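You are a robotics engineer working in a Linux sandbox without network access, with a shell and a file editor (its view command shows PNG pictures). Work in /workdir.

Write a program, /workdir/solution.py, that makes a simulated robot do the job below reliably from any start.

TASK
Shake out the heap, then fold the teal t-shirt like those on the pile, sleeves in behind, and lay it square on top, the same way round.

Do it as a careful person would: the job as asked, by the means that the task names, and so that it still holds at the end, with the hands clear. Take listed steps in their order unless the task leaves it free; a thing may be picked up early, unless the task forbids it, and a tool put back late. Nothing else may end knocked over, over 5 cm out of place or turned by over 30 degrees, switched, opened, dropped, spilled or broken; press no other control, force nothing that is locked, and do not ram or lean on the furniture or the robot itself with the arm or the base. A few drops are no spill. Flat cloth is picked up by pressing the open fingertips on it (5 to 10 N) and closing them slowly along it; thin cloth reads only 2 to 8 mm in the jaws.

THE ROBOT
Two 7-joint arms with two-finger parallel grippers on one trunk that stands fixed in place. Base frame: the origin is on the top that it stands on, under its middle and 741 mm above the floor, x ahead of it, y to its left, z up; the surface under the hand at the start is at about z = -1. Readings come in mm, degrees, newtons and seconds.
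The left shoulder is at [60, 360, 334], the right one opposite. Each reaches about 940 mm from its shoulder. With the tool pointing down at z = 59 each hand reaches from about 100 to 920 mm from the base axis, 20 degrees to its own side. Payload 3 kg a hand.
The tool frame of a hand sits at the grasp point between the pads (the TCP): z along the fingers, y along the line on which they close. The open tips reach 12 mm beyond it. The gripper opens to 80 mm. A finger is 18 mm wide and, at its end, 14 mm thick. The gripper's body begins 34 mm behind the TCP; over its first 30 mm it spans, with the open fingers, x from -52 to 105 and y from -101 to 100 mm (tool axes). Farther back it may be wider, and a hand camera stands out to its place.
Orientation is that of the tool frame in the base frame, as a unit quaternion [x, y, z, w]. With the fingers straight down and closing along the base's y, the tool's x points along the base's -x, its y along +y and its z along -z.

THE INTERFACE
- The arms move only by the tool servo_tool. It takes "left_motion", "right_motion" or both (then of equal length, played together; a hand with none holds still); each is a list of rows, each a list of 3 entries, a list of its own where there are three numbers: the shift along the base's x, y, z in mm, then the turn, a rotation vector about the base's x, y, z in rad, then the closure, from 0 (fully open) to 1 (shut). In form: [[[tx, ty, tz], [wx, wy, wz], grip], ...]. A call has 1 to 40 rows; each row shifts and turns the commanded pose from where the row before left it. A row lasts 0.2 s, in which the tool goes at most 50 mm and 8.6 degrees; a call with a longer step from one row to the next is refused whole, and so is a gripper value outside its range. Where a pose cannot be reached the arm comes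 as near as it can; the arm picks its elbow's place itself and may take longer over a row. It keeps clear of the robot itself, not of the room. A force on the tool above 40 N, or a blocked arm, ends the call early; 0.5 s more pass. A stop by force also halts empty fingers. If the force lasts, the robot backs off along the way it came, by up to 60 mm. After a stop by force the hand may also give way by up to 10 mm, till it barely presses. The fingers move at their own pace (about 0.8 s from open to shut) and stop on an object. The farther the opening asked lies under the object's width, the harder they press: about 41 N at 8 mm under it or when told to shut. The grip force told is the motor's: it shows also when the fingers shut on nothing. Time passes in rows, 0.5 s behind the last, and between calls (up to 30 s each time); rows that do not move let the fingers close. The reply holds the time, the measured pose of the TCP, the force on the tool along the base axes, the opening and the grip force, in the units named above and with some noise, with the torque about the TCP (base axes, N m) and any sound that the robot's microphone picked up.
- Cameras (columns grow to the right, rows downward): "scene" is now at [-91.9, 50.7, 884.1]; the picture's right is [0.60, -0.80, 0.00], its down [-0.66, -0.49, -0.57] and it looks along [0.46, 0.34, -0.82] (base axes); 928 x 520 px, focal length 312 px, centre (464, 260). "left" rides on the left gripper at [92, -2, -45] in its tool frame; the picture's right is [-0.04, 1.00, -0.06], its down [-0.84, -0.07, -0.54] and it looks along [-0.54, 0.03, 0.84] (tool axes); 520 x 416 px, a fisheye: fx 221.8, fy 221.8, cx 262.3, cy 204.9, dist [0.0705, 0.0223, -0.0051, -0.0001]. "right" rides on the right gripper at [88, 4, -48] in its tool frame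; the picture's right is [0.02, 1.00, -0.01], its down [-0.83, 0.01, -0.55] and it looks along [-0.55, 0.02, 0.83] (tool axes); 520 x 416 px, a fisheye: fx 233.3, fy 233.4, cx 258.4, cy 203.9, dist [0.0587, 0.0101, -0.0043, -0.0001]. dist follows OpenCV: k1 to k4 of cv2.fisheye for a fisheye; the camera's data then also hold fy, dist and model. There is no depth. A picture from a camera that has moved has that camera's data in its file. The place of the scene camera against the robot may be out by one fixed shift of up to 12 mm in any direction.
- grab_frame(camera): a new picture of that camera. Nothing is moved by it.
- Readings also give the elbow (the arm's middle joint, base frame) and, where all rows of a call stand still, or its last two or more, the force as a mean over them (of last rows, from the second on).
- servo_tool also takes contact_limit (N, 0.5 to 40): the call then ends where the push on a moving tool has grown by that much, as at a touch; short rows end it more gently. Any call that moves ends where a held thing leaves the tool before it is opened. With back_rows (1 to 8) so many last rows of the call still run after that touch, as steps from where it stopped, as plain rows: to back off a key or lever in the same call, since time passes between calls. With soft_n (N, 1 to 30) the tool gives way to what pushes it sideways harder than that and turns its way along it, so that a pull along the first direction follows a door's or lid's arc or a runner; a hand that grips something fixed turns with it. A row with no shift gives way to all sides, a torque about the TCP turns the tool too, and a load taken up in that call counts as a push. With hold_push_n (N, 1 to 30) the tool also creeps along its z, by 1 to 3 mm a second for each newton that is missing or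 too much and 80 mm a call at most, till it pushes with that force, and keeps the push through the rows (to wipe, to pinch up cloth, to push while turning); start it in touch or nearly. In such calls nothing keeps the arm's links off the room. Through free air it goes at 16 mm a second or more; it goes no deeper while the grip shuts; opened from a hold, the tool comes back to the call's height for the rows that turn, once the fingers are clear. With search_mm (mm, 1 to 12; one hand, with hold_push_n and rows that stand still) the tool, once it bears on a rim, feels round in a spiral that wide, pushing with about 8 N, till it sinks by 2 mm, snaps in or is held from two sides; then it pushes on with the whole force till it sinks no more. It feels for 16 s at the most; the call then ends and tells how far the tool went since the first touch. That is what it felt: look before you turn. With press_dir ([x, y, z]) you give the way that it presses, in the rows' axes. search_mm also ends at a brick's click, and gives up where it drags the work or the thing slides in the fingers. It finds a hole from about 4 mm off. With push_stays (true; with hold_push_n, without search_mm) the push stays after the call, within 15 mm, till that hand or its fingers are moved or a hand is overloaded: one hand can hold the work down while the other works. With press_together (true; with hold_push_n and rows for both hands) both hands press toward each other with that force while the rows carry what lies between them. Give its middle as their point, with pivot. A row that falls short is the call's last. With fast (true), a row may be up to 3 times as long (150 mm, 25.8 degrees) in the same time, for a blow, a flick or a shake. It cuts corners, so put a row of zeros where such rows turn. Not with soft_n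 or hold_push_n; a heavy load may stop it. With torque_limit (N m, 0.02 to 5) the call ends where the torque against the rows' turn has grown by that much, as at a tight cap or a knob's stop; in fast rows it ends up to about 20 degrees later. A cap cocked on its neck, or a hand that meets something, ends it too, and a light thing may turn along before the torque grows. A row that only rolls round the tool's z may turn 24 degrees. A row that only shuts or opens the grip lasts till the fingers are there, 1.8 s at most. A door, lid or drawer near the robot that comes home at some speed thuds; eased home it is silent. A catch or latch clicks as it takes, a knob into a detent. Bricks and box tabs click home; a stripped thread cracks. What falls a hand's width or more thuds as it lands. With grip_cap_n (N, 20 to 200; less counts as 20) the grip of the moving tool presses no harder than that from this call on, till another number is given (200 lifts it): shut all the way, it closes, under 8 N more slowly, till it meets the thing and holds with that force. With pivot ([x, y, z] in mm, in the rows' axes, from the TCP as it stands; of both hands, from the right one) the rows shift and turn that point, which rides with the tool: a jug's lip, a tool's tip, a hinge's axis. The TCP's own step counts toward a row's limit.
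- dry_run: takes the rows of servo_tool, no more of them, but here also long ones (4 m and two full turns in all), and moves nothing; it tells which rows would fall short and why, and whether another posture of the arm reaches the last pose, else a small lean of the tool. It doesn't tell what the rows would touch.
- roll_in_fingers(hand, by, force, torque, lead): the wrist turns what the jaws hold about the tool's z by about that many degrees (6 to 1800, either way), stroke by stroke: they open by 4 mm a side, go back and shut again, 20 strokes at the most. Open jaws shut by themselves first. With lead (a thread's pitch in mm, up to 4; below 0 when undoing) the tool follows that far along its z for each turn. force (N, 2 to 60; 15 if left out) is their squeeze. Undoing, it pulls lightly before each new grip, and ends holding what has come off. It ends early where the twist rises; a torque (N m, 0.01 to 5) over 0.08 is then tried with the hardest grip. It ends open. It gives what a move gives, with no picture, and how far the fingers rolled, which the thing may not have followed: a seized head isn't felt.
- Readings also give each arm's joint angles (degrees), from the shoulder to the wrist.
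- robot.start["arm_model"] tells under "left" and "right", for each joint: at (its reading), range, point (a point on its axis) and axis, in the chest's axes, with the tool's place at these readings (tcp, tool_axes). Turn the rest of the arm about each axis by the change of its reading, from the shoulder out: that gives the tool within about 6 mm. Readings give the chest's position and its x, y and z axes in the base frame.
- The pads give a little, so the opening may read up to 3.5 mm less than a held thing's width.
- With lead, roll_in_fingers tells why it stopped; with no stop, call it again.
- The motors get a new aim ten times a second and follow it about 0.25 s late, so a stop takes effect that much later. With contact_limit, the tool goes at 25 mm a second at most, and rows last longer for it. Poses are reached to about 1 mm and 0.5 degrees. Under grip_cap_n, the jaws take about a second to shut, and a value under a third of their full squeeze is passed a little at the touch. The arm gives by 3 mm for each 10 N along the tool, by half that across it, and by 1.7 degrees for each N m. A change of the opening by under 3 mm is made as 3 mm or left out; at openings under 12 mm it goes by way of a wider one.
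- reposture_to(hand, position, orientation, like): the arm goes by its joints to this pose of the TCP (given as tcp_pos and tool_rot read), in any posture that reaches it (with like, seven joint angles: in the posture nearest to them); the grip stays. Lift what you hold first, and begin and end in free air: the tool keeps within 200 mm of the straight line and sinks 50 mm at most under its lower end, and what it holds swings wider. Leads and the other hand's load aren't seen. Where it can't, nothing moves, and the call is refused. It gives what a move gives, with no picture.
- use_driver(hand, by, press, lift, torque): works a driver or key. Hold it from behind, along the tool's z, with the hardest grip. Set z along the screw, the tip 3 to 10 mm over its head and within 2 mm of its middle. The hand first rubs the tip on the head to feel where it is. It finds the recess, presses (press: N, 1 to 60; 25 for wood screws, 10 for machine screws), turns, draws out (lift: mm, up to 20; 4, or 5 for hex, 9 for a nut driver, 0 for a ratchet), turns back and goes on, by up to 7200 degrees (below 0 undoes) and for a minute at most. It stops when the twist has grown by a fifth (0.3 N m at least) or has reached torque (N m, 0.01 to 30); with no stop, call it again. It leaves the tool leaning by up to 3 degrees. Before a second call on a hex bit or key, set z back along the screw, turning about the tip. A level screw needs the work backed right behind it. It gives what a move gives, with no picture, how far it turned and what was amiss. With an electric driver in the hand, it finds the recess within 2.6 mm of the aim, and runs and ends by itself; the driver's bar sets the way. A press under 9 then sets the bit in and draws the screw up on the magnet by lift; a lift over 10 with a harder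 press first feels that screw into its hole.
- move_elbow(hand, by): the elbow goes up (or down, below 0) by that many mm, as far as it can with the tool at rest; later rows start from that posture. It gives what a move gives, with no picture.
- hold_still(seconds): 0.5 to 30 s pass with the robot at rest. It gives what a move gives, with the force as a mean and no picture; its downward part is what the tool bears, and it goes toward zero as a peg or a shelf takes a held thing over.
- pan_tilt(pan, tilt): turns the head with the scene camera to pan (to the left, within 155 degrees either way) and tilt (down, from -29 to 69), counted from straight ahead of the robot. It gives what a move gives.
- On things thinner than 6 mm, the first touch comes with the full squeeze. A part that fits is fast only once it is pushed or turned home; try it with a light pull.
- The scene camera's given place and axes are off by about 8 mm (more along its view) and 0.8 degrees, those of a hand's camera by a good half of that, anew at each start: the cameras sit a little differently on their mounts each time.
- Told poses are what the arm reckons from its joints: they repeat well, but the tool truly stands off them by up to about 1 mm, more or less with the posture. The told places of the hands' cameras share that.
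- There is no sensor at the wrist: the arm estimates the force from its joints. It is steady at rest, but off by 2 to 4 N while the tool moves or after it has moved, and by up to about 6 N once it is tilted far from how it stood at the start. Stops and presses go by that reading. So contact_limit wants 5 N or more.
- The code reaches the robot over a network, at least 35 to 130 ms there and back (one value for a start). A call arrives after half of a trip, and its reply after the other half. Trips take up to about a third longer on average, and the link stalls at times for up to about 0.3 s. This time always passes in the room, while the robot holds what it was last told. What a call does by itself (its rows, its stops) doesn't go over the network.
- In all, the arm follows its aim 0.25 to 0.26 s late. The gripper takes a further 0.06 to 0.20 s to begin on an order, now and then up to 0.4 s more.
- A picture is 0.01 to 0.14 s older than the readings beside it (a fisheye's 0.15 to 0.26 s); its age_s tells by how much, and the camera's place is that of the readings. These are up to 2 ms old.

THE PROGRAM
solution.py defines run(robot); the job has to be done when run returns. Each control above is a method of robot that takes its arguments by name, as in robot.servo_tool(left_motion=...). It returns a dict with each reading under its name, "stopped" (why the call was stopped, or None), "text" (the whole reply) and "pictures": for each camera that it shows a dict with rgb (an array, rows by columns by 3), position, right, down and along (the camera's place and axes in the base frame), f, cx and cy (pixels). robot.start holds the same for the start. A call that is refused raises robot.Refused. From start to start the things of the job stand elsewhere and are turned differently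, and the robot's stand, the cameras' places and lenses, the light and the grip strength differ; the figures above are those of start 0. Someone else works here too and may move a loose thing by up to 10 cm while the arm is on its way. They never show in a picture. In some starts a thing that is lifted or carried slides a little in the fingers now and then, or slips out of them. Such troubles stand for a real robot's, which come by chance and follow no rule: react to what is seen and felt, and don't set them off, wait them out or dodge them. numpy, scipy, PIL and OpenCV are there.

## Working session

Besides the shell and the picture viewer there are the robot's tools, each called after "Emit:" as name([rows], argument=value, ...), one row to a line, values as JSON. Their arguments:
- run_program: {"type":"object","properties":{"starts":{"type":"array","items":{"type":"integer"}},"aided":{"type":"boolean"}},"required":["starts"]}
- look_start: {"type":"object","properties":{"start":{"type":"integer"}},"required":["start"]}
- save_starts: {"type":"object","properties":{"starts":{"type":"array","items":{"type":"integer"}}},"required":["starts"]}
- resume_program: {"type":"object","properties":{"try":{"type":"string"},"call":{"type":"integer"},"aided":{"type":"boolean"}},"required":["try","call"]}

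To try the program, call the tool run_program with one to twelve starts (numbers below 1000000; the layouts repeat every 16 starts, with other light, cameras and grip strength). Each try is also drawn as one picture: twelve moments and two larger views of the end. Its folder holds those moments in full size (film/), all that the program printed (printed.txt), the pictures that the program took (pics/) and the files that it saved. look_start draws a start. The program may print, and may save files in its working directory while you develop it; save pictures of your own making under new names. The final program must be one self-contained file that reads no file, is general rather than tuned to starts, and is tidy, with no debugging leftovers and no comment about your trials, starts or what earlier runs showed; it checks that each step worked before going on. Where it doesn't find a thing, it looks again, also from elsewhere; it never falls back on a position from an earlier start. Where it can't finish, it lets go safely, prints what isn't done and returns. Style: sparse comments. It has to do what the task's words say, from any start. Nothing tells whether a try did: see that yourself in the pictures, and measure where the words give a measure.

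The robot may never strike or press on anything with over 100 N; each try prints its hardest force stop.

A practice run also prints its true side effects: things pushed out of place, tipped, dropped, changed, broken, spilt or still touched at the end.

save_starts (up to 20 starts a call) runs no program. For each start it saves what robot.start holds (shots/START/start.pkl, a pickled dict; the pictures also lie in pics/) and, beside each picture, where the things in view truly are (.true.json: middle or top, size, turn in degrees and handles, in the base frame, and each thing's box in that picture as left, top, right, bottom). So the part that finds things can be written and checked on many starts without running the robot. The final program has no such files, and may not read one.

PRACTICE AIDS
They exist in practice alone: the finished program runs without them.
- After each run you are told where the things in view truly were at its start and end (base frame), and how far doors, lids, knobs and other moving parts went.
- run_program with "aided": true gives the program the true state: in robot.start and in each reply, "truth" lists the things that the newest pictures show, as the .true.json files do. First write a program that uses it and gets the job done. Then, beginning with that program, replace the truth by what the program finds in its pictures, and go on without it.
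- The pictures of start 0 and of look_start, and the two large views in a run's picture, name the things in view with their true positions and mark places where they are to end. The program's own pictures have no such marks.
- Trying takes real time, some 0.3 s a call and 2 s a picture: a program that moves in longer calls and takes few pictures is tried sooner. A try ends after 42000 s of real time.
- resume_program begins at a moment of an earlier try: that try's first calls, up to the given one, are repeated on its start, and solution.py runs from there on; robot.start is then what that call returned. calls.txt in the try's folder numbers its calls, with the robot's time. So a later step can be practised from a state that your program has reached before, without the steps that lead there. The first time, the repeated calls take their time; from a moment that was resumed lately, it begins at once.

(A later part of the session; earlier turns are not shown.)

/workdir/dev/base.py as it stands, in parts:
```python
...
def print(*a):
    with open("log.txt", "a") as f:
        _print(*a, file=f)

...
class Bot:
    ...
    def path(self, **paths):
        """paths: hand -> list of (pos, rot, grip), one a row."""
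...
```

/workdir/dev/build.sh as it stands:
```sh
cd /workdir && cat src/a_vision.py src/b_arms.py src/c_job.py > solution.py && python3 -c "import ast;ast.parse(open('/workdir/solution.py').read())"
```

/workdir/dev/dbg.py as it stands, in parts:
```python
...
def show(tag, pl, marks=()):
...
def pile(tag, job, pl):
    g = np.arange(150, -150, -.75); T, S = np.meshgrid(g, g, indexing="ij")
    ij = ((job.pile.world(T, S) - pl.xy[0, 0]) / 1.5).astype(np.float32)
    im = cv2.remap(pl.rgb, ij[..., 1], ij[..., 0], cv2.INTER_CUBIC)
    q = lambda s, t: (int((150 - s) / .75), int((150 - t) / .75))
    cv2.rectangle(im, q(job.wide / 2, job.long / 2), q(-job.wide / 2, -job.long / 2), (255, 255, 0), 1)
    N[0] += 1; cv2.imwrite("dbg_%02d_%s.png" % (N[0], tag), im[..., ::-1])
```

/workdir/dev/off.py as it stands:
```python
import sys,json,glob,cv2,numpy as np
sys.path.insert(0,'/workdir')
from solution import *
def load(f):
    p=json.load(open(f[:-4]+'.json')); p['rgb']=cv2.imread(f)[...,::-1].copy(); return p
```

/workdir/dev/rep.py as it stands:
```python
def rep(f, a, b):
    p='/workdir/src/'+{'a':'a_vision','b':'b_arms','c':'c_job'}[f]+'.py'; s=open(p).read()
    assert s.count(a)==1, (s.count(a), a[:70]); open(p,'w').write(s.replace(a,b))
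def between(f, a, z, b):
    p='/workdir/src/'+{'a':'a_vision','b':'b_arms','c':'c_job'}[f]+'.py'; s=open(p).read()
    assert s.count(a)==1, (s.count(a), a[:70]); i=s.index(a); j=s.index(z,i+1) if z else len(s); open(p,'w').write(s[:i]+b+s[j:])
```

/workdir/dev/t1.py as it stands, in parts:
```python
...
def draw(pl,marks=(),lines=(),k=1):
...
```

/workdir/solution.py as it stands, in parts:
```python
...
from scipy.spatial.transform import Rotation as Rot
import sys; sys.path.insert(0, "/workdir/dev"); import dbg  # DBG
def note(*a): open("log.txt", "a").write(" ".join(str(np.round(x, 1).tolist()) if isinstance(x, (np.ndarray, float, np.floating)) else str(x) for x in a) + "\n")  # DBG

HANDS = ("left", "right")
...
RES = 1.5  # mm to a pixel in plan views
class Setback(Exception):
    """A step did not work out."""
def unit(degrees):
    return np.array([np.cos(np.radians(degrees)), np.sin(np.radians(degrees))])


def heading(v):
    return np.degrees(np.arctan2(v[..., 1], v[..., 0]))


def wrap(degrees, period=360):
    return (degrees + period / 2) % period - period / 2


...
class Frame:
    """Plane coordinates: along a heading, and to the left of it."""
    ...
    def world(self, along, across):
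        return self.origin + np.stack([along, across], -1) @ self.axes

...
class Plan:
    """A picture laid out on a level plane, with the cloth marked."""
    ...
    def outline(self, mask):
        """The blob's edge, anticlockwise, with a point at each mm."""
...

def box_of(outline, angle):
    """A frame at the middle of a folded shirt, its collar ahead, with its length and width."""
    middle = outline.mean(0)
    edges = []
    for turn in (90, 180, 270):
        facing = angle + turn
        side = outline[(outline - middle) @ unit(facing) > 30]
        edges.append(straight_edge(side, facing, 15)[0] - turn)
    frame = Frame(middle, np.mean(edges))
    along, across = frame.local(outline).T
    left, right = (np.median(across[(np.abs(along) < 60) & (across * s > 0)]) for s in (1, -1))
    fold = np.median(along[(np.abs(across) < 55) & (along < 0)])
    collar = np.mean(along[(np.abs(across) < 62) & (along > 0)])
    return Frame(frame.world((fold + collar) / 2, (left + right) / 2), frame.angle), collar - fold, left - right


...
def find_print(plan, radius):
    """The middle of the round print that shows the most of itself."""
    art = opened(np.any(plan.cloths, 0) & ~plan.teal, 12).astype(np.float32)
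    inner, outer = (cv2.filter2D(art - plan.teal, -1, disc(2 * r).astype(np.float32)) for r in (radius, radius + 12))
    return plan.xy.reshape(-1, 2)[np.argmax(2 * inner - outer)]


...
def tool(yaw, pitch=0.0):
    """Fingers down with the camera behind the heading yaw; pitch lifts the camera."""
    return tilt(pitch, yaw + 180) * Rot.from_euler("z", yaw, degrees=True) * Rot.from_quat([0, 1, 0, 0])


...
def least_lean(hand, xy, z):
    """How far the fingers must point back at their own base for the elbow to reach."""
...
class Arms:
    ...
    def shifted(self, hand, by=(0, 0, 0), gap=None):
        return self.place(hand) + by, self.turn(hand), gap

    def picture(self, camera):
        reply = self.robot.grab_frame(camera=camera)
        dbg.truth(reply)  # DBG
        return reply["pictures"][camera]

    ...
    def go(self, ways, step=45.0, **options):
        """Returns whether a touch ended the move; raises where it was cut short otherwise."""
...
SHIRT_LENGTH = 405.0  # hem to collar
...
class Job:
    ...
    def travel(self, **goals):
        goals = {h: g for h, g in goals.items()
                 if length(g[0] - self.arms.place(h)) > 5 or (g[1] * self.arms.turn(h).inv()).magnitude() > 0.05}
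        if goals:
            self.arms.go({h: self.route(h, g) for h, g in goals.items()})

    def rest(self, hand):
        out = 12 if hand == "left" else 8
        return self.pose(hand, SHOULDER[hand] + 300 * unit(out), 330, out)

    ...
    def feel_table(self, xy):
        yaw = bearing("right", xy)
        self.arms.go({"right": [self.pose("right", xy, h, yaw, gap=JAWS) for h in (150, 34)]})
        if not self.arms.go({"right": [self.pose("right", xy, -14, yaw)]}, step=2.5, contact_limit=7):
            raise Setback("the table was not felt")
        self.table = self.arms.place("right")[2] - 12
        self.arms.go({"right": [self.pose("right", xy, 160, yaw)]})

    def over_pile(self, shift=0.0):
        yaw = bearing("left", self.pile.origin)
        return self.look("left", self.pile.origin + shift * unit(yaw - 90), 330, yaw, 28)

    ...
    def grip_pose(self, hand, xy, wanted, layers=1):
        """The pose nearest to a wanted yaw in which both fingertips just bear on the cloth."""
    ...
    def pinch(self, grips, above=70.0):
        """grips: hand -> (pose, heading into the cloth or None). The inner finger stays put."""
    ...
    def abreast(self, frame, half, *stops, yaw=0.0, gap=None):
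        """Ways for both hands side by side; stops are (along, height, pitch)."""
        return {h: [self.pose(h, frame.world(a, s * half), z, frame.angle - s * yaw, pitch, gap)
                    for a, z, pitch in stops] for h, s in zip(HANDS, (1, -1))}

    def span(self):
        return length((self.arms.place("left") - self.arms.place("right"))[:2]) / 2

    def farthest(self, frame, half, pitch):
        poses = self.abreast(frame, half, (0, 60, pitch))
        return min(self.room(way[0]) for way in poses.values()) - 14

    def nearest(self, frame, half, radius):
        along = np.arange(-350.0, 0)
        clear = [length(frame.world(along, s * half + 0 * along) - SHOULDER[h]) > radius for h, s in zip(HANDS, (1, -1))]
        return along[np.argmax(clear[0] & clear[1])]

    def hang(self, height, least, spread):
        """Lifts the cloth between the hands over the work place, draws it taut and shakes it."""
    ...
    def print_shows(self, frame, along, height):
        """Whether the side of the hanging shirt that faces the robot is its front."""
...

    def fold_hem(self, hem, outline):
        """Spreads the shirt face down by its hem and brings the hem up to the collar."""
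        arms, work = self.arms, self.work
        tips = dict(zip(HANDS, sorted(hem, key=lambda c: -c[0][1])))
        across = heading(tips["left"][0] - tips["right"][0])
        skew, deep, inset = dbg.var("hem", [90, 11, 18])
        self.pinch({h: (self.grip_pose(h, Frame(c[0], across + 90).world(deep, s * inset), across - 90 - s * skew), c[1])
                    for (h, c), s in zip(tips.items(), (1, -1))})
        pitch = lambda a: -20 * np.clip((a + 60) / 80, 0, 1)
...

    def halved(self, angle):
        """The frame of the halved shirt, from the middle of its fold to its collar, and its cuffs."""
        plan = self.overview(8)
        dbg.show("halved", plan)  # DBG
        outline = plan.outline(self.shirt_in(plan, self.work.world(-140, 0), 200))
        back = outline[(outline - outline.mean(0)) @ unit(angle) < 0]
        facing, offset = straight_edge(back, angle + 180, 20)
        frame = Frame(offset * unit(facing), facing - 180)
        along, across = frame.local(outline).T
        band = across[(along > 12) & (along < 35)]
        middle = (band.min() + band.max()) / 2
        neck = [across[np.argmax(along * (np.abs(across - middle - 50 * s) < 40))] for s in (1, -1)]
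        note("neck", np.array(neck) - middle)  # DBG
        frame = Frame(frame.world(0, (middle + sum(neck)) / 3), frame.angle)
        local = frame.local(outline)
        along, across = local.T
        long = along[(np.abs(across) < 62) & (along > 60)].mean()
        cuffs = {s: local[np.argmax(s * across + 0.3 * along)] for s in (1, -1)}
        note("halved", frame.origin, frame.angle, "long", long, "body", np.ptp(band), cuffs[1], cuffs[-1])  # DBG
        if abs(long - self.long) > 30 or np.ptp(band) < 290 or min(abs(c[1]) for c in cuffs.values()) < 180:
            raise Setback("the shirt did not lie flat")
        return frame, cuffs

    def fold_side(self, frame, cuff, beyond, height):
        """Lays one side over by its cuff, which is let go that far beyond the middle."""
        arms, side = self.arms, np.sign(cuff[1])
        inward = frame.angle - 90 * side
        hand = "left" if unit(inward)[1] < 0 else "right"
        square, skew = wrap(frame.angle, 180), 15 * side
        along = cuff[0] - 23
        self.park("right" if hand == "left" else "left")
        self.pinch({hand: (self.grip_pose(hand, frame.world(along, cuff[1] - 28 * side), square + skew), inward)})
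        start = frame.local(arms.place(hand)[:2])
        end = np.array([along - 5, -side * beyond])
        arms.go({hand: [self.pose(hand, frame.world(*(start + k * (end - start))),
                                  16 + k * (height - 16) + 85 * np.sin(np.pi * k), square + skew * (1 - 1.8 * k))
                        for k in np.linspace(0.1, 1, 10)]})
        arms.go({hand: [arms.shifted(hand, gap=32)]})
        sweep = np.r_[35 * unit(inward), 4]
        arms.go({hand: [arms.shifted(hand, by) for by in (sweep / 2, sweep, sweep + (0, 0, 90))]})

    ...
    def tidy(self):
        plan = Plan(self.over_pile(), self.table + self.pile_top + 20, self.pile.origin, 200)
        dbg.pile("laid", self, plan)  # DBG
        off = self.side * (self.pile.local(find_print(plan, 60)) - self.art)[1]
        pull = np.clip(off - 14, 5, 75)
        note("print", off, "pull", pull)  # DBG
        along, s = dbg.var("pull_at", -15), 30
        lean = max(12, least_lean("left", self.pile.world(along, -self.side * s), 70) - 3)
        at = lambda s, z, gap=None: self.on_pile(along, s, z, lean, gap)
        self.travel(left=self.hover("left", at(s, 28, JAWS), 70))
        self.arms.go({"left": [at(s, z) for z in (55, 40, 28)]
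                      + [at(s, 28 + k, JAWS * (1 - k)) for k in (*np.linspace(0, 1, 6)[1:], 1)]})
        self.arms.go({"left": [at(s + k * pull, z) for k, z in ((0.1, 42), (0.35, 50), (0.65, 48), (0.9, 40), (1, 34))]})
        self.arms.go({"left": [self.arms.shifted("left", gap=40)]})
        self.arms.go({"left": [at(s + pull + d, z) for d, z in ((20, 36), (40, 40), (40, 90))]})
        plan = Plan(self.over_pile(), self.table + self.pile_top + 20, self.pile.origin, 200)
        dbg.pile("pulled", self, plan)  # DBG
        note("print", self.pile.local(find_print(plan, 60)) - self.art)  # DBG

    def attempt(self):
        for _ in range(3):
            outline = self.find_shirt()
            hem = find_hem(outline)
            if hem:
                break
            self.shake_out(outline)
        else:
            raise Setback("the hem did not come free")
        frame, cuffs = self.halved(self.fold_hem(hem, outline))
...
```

View /tmp/a.png

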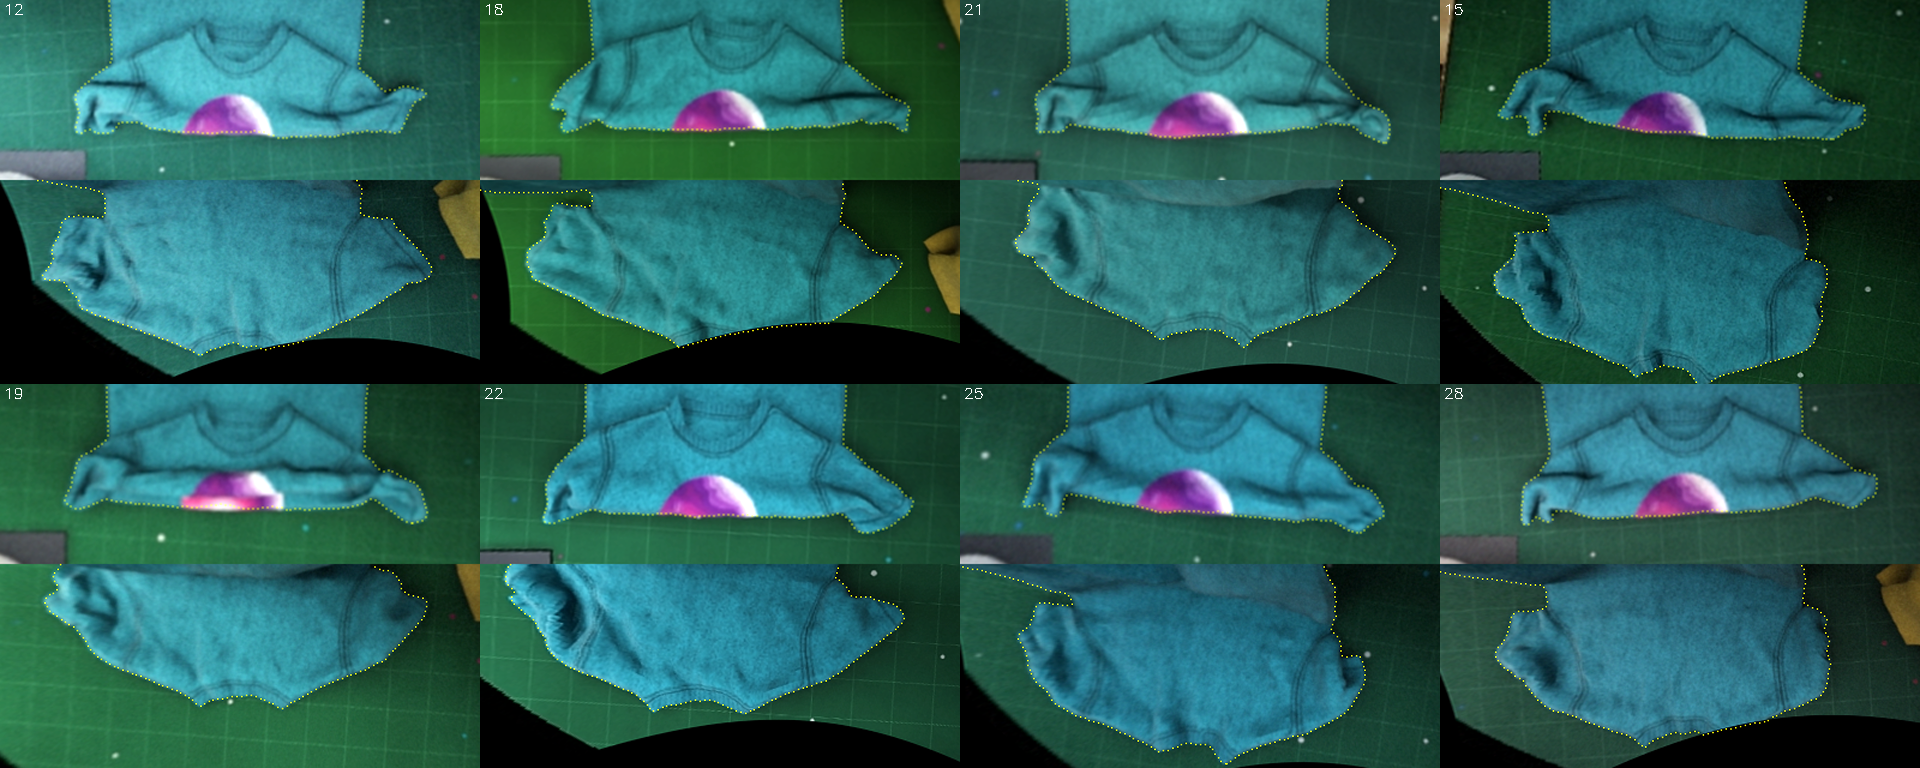

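```bash
cd /workdir && cat > /tmp/p.py <<'E'
import sys; sys.path.insert(0,'/workdir/dev')
from rep import *
rep('c','for h in (150, 34)]})','for h in (150, 31)]})')
rep('c','step=2.5, contact_limit=7','step=1.2, contact_limit=7')
rep('a','def box_of(','''def find_neck(local):
    """The middle of a collar that lies flat ahead, with its two points and the notch between, or None."""
    along, across = local.T
    points = np.array([local[np.argmax(np.where(np.abs(across - 52 * s) < 40, along, -np.inf))] for s in (1, -1)])
    tip, middle = points.mean(0)
    edge = along > tip - 60
    notch, collar = (along[edge & (np.abs(across - middle) < half)] for half in (12, 62))
    skew, apart = np.abs(points[0] - points[1])
    if skew > 22 or not 62 < apart < 118 or not len(notch) or notch.mean() > tip - 5:
        return None
    return np.array([collar.mean(), middle])


def box_of(''')
between('c','    def fold_hem(self, hem, outline):','    def halved(self','''    def draw(self, half, stops, aside=0.0):
        """Moves the held hem through stops (along, height), the fingers leaning out near the wall."""
        frame = Frame(self.work.world(0, aside), self.work.angle)
        stops = [(a, z, -20 * np.clip((a + 60) / 80, 0, 1)) for a, z in stops]
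        self.arms.go(self.abreast(frame, half, *stops), step=35)

    def lay_out(self, half, start, height, way):
        """Lays the hanging shirt flat, raises the hem again and looks at the rest."""
        near, far = self.nearest(self.work, half, 195), self.farthest(self.work, half, -20)
        last = np.clip(start + way * (height + 30), near, far)
        short = max(height + 10 - abs(last - start), 0)
        self.draw(half, [(start + 80 * way, height - 10), (last - 45 * way, 85 + short), (last, 24 + 1.2 * short)])
        self.arms.picture("scene")  # DBG
        fold = max(last - 135 + short / 2, -50) if way > 0 else -190
        self.draw(half, [(np.clip(fold + 95 * way, near, far), 190)])
        self.arms.go(self.abreast(self.work, half, (fold + 30 * way, 205, 0), yaw=85), step=35)
        frame = Frame(self.work.world(fold, 0), self.work.angle + 90 + 90 * way)
        necks, sleeves = [], []
        for hand, side in zip(HANDS, (-way, way)):
            plan = Plan(self.arms.picture(hand), self.table + 4, frame.world(150, 0), 330)
            dbg.show("collar", plan)  # DBG
            if not plan.cloths:
                raise Setback("the shirt was not seen")
            local = frame.local(plan.outline(plan.cloths[0]))
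            along, across = frame.local(plan.xy[plan.pink]).T
            face_up = np.sum((along > 0) & (np.abs(across) < 80)) * RES ** 2 > 1000
            necks.append(None if face_up else find_neck(local))
            sleeves.append(np.max(side * local[local[:, 0] > 40, 1], initial=0))
        note("collar", fold, necks, np.array(sleeves))  # DBG
        necks = [n for n in necks if n is not None]
        if not necks:
            return fold, None, sleeves
        along, across = np.mean(necks, 0)
        return fold, fold - way * along, sleeves + across * np.array([way, -way])

    def fold_hem(self, hem, outline):
        """Spreads the shirt face down by its hem and brings the hem up to the collar."""
        arms, work = self.arms, self.work
        left, right = sorted(hem, key=lambda c: -c[0][1])
        body = Frame((left[0] + right[0]) / 2, heading(hem[1][0] - hem[0][0]) + 90)
        across = heading(left[0] - right[0])
        self.pinch({h: (self.grip_pose(h, c[0] + 11 * body.axes[0] - 18 * s * unit(across), across - 90 - 90 * s), c[1])
                    for h, c, s in zip(HANDS, (left, right), (1, -1))})
        here, aside = work.local(body.origin)
        half, way, collar = max(self.span(), 134), 1, None
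        if abs(wrap(body.angle - work.angle - 180)) < 30 and abs(aside) < 90:
            depth = min(body.local(outline)[np.abs(body.local(outline)[:, 1]) < 80, 0].max() - 35, 280)
            foot = max(here + 8 - 0.85 * depth, self.nearest(work, half, 195))
            height = dbg.var("semi", 300)
            self.draw(half, [(here - 22, 40)], aside)
            self.draw(half, [(foot - 20, depth), (foot - 15, height)], dbg.var("aside", 0))
            fold, collar, sleeves = self.lay_out(half, foot - 20, height, 1)
            for _ in range(2):
                if collar is not None and sleeves[0] > 195 and sleeves[1] > 215:
                    break
                height = 335 if collar is None else 290
                start = max(fold - 110, -250)
                side = 0 if collar is None else (1 if sleeves[1] <= 215 else -1)
                self.draw(half, [(start, height)], -30 * side)
                self.draw(half, [(start + 15, height)], 90 * side)
                fold, collar, sleeves = self.lay_out(half, start, height, 1)
        if collar is None:
            half = self.hang(450, 125, False)
            way = -1 if self.print_shows(work, -110, 450) else 1
            first = self.nearest(work, half, 195) if way > 0 else min(self.farthest(work, half, -20), 100)
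            self.draw(half, [(first, 450), (first, 410), (first + 40 * way, 370), (first + 80 * way, 320)])
            fold, collar, sleeves = self.lay_out(half, first + 80 * way, 320, way)
            if collar is None:
                raise Setback("the collar did not lie flat")
        end = collar + way * (2 * self.long - SHIRT_LENGTH + 37)
        stops = [(end + way * min(a, way * (fold - end) + 30), z, 0)
                 for a, z in ((165, 170), (130, 155), (95, 135), (60, 105), (30, 70), (0, 28))]
        arms.go(self.abreast(work, half, *stops, yaw=85))
        arms.go({h: [arms.shifted(h, gap=36)] for h in HANDS})
        stops = [(end - way * a, z, 0) for a, z in ((20, 28), (40, 32), (40, 110))]
        arms.go(self.abreast(work, half, *stops, yaw=85))
        return work.angle + 90 + 90 * way

''')
between('c','        middle = (band.min() + band.max()) / 2','    def fold_side(','''        frame = Frame(frame.world(0, (band.min() + band.max()) / 2), frame.angle)
        neck = find_neck(frame.local(outline))
        if neck is None or abs(neck[0] - self.long) > 32 or np.ptp(band) < 290:
            note("halved", neck, np.ptp(band))  # DBG
            raise Setback("the shirt did not lie flat")
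        frame = Frame(frame.world(0, 0.67 * neck[1]), frame.angle)
        local = frame.local(outline)
        cuffs = {s: local[np.argmax(local @ (0.3, s))] for s in (1, -1)}
        note("halved", frame.origin, frame.angle, "neck", neck, self.long, "body", np.ptp(band), cuffs[1], cuffs[-1])  # DBG
        return frame, cuffs

''')
rep('c','''        note("print", self.pile.local(find_print(plan, 60)) - self.art)  # DBG
''','''        note("print", self.pile.local(find_print(plan, 60)) - self.art)  # DBG
        yaw = self.pile.angle - 90 * self.side
        def pat(a, out, z):
            xy = self.pile.world(a, -self.side * out)
            return np.r_[xy, self.table + self.pile_top + z], tool(yaw, max(least_lean("left", xy, self.pile_top + z), 0) + 3), 80
        self.travel(left=pat(0, 50, 110))
        low = dbg.var("pat", 22)
        self.arms.go({"left": [pat(a, out, z) for a, out in ((-40, 55), (40, 55), (40, 0), (-40, 0)) for z in (62, 40, 30, low, low, 62)]})
        plan = Plan(self.over_pile(), self.table + self.pile_top + 20, self.pile.origin, 200)
        dbg.pile("patted", self, plan)  # DBG
''')
E
python3 /tmp/p.py; echo '{"semi": [285, 300, 312], "aside": [0, -30], "pat": [24, 24, 16, 16]}' > dev/vars.json; bash dev/build.sh; python3 -m pyflakes solution.py 2>/dev/null | head; cd dev; python3 - <<'E'
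from off import *
import re
for d in sorted(glob.glob('/workdir/runs/05[678]*')):
    L=open(d+'/log.txt').read(); m=re.search(r'halved \[(.*?), (.*?)\] (\S+)',L)
    if not m: continue
    fs=sorted(glob.glob(d+'/pics/*right.png'))
    z=float(re.search(r'survey (\S+) wall',L)[1])
    pl=Plan(load(fs[5]),z+8,(400,100),560); F=Frame([float(m[1]),float(m[2])],float(m[3]))
    n=find_neck(F.local(pl.outline(pl.cloths[0])))
    print(d[-11:],None if n is None else n.round(),end='; ')
E
```

```text
/056_start1 [218.  15.]; /056_start4 [216.   3.]; /056_start5 [230.  11.]; /057_start0 [235.   4.]; 057_start10 [210.   3.]; 057_start11 None; 057_start13 None; 057_start16 [217.   2.]; /057_start5 [232.   6.]; /057_start6 [217.   1.]; /057_start7 [199.  -4.]; /057_start9 [225.   1.]; 058_start12 [232.   1.]; 058_start14 [226.   4.]; 058_start15 [218.   3.]; 058_start17 [228.   4.]; 058_start18 [217.   2.]; 058_start19 [224.  -0.]; 058_start20 [222.  10.]; 058_start21 [219.   1.]; 058_start22 [234.  -3.]; 058_start23 [233.   3.]; 058_start25 [220.   2.]; 058_start28 [233.   2.]; 
```

```bash
cd /workdir && cat > /tmp/p.py <<'E'
import sys; sys.path.insert(0,'/workdir/dev')
from rep import *
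between('a','def find_neck(local):','def box_of(','''def find_neck(local):
    """The middle of the collar ahead, and whether it lies flat: two points with a notch between."""
    along, across = local.T
    points = np.array([local[np.argmax(np.where(np.abs(across - 52 * s) < 40, along, -np.inf))] for s in (1, -1)])
    tip, middle = points[:, 0].min(), points[:, 1].mean()
    notch, collar = (along[(along > tip - 60) & (np.abs(across - middle) < half)] for half in (12, 62))
    if not len(notch):
        raise Setback("the collar was not seen")
    skew, apart = np.abs(points[0] - points[1])
    return np.array([collar.mean(), middle]), skew < 20 and 62 < apart < 118 and notch.mean() < tip - 2


''')
rep('c','''            necks.append(None if face_up else find_neck(local))
''','''            neck, flat = find_neck(local)
            necks.append(neck if flat and not face_up else None)
''')
rep('c','''        neck = find_neck(frame.local(outline))
        if neck is None or abs''','''        neck, _ = find_neck(frame.local(outline))
        if abs''')
E
python3 /tmp/p.py; bash dev/build.sh; cd dev; python3 - <<'E'
from off import *
import re
for d in sorted(glob.glob('/workdir/runs/05[678]*')):
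    L=open(d+'/log.txt').read(); m=re.search(r'halved \[(.*?), (.*?)\] (\S+)',L)
    if not m: continue
    fs=sorted(glob.glob(d+'/pics/*right.png'))
    z=float(re.search(r'survey (\S+) wall',L)[1])
    pl=Plan(load(fs[5]),z+8,(400,100),560); F=Frame([float(m[1]),float(m[2])],float(m[3]))
    if not find_neck(F.local(pl.outline(pl.cloths[0])))[1]: print(d[-11:],end='; ')
E
```

```text
057_start11; 057_start13; 
```

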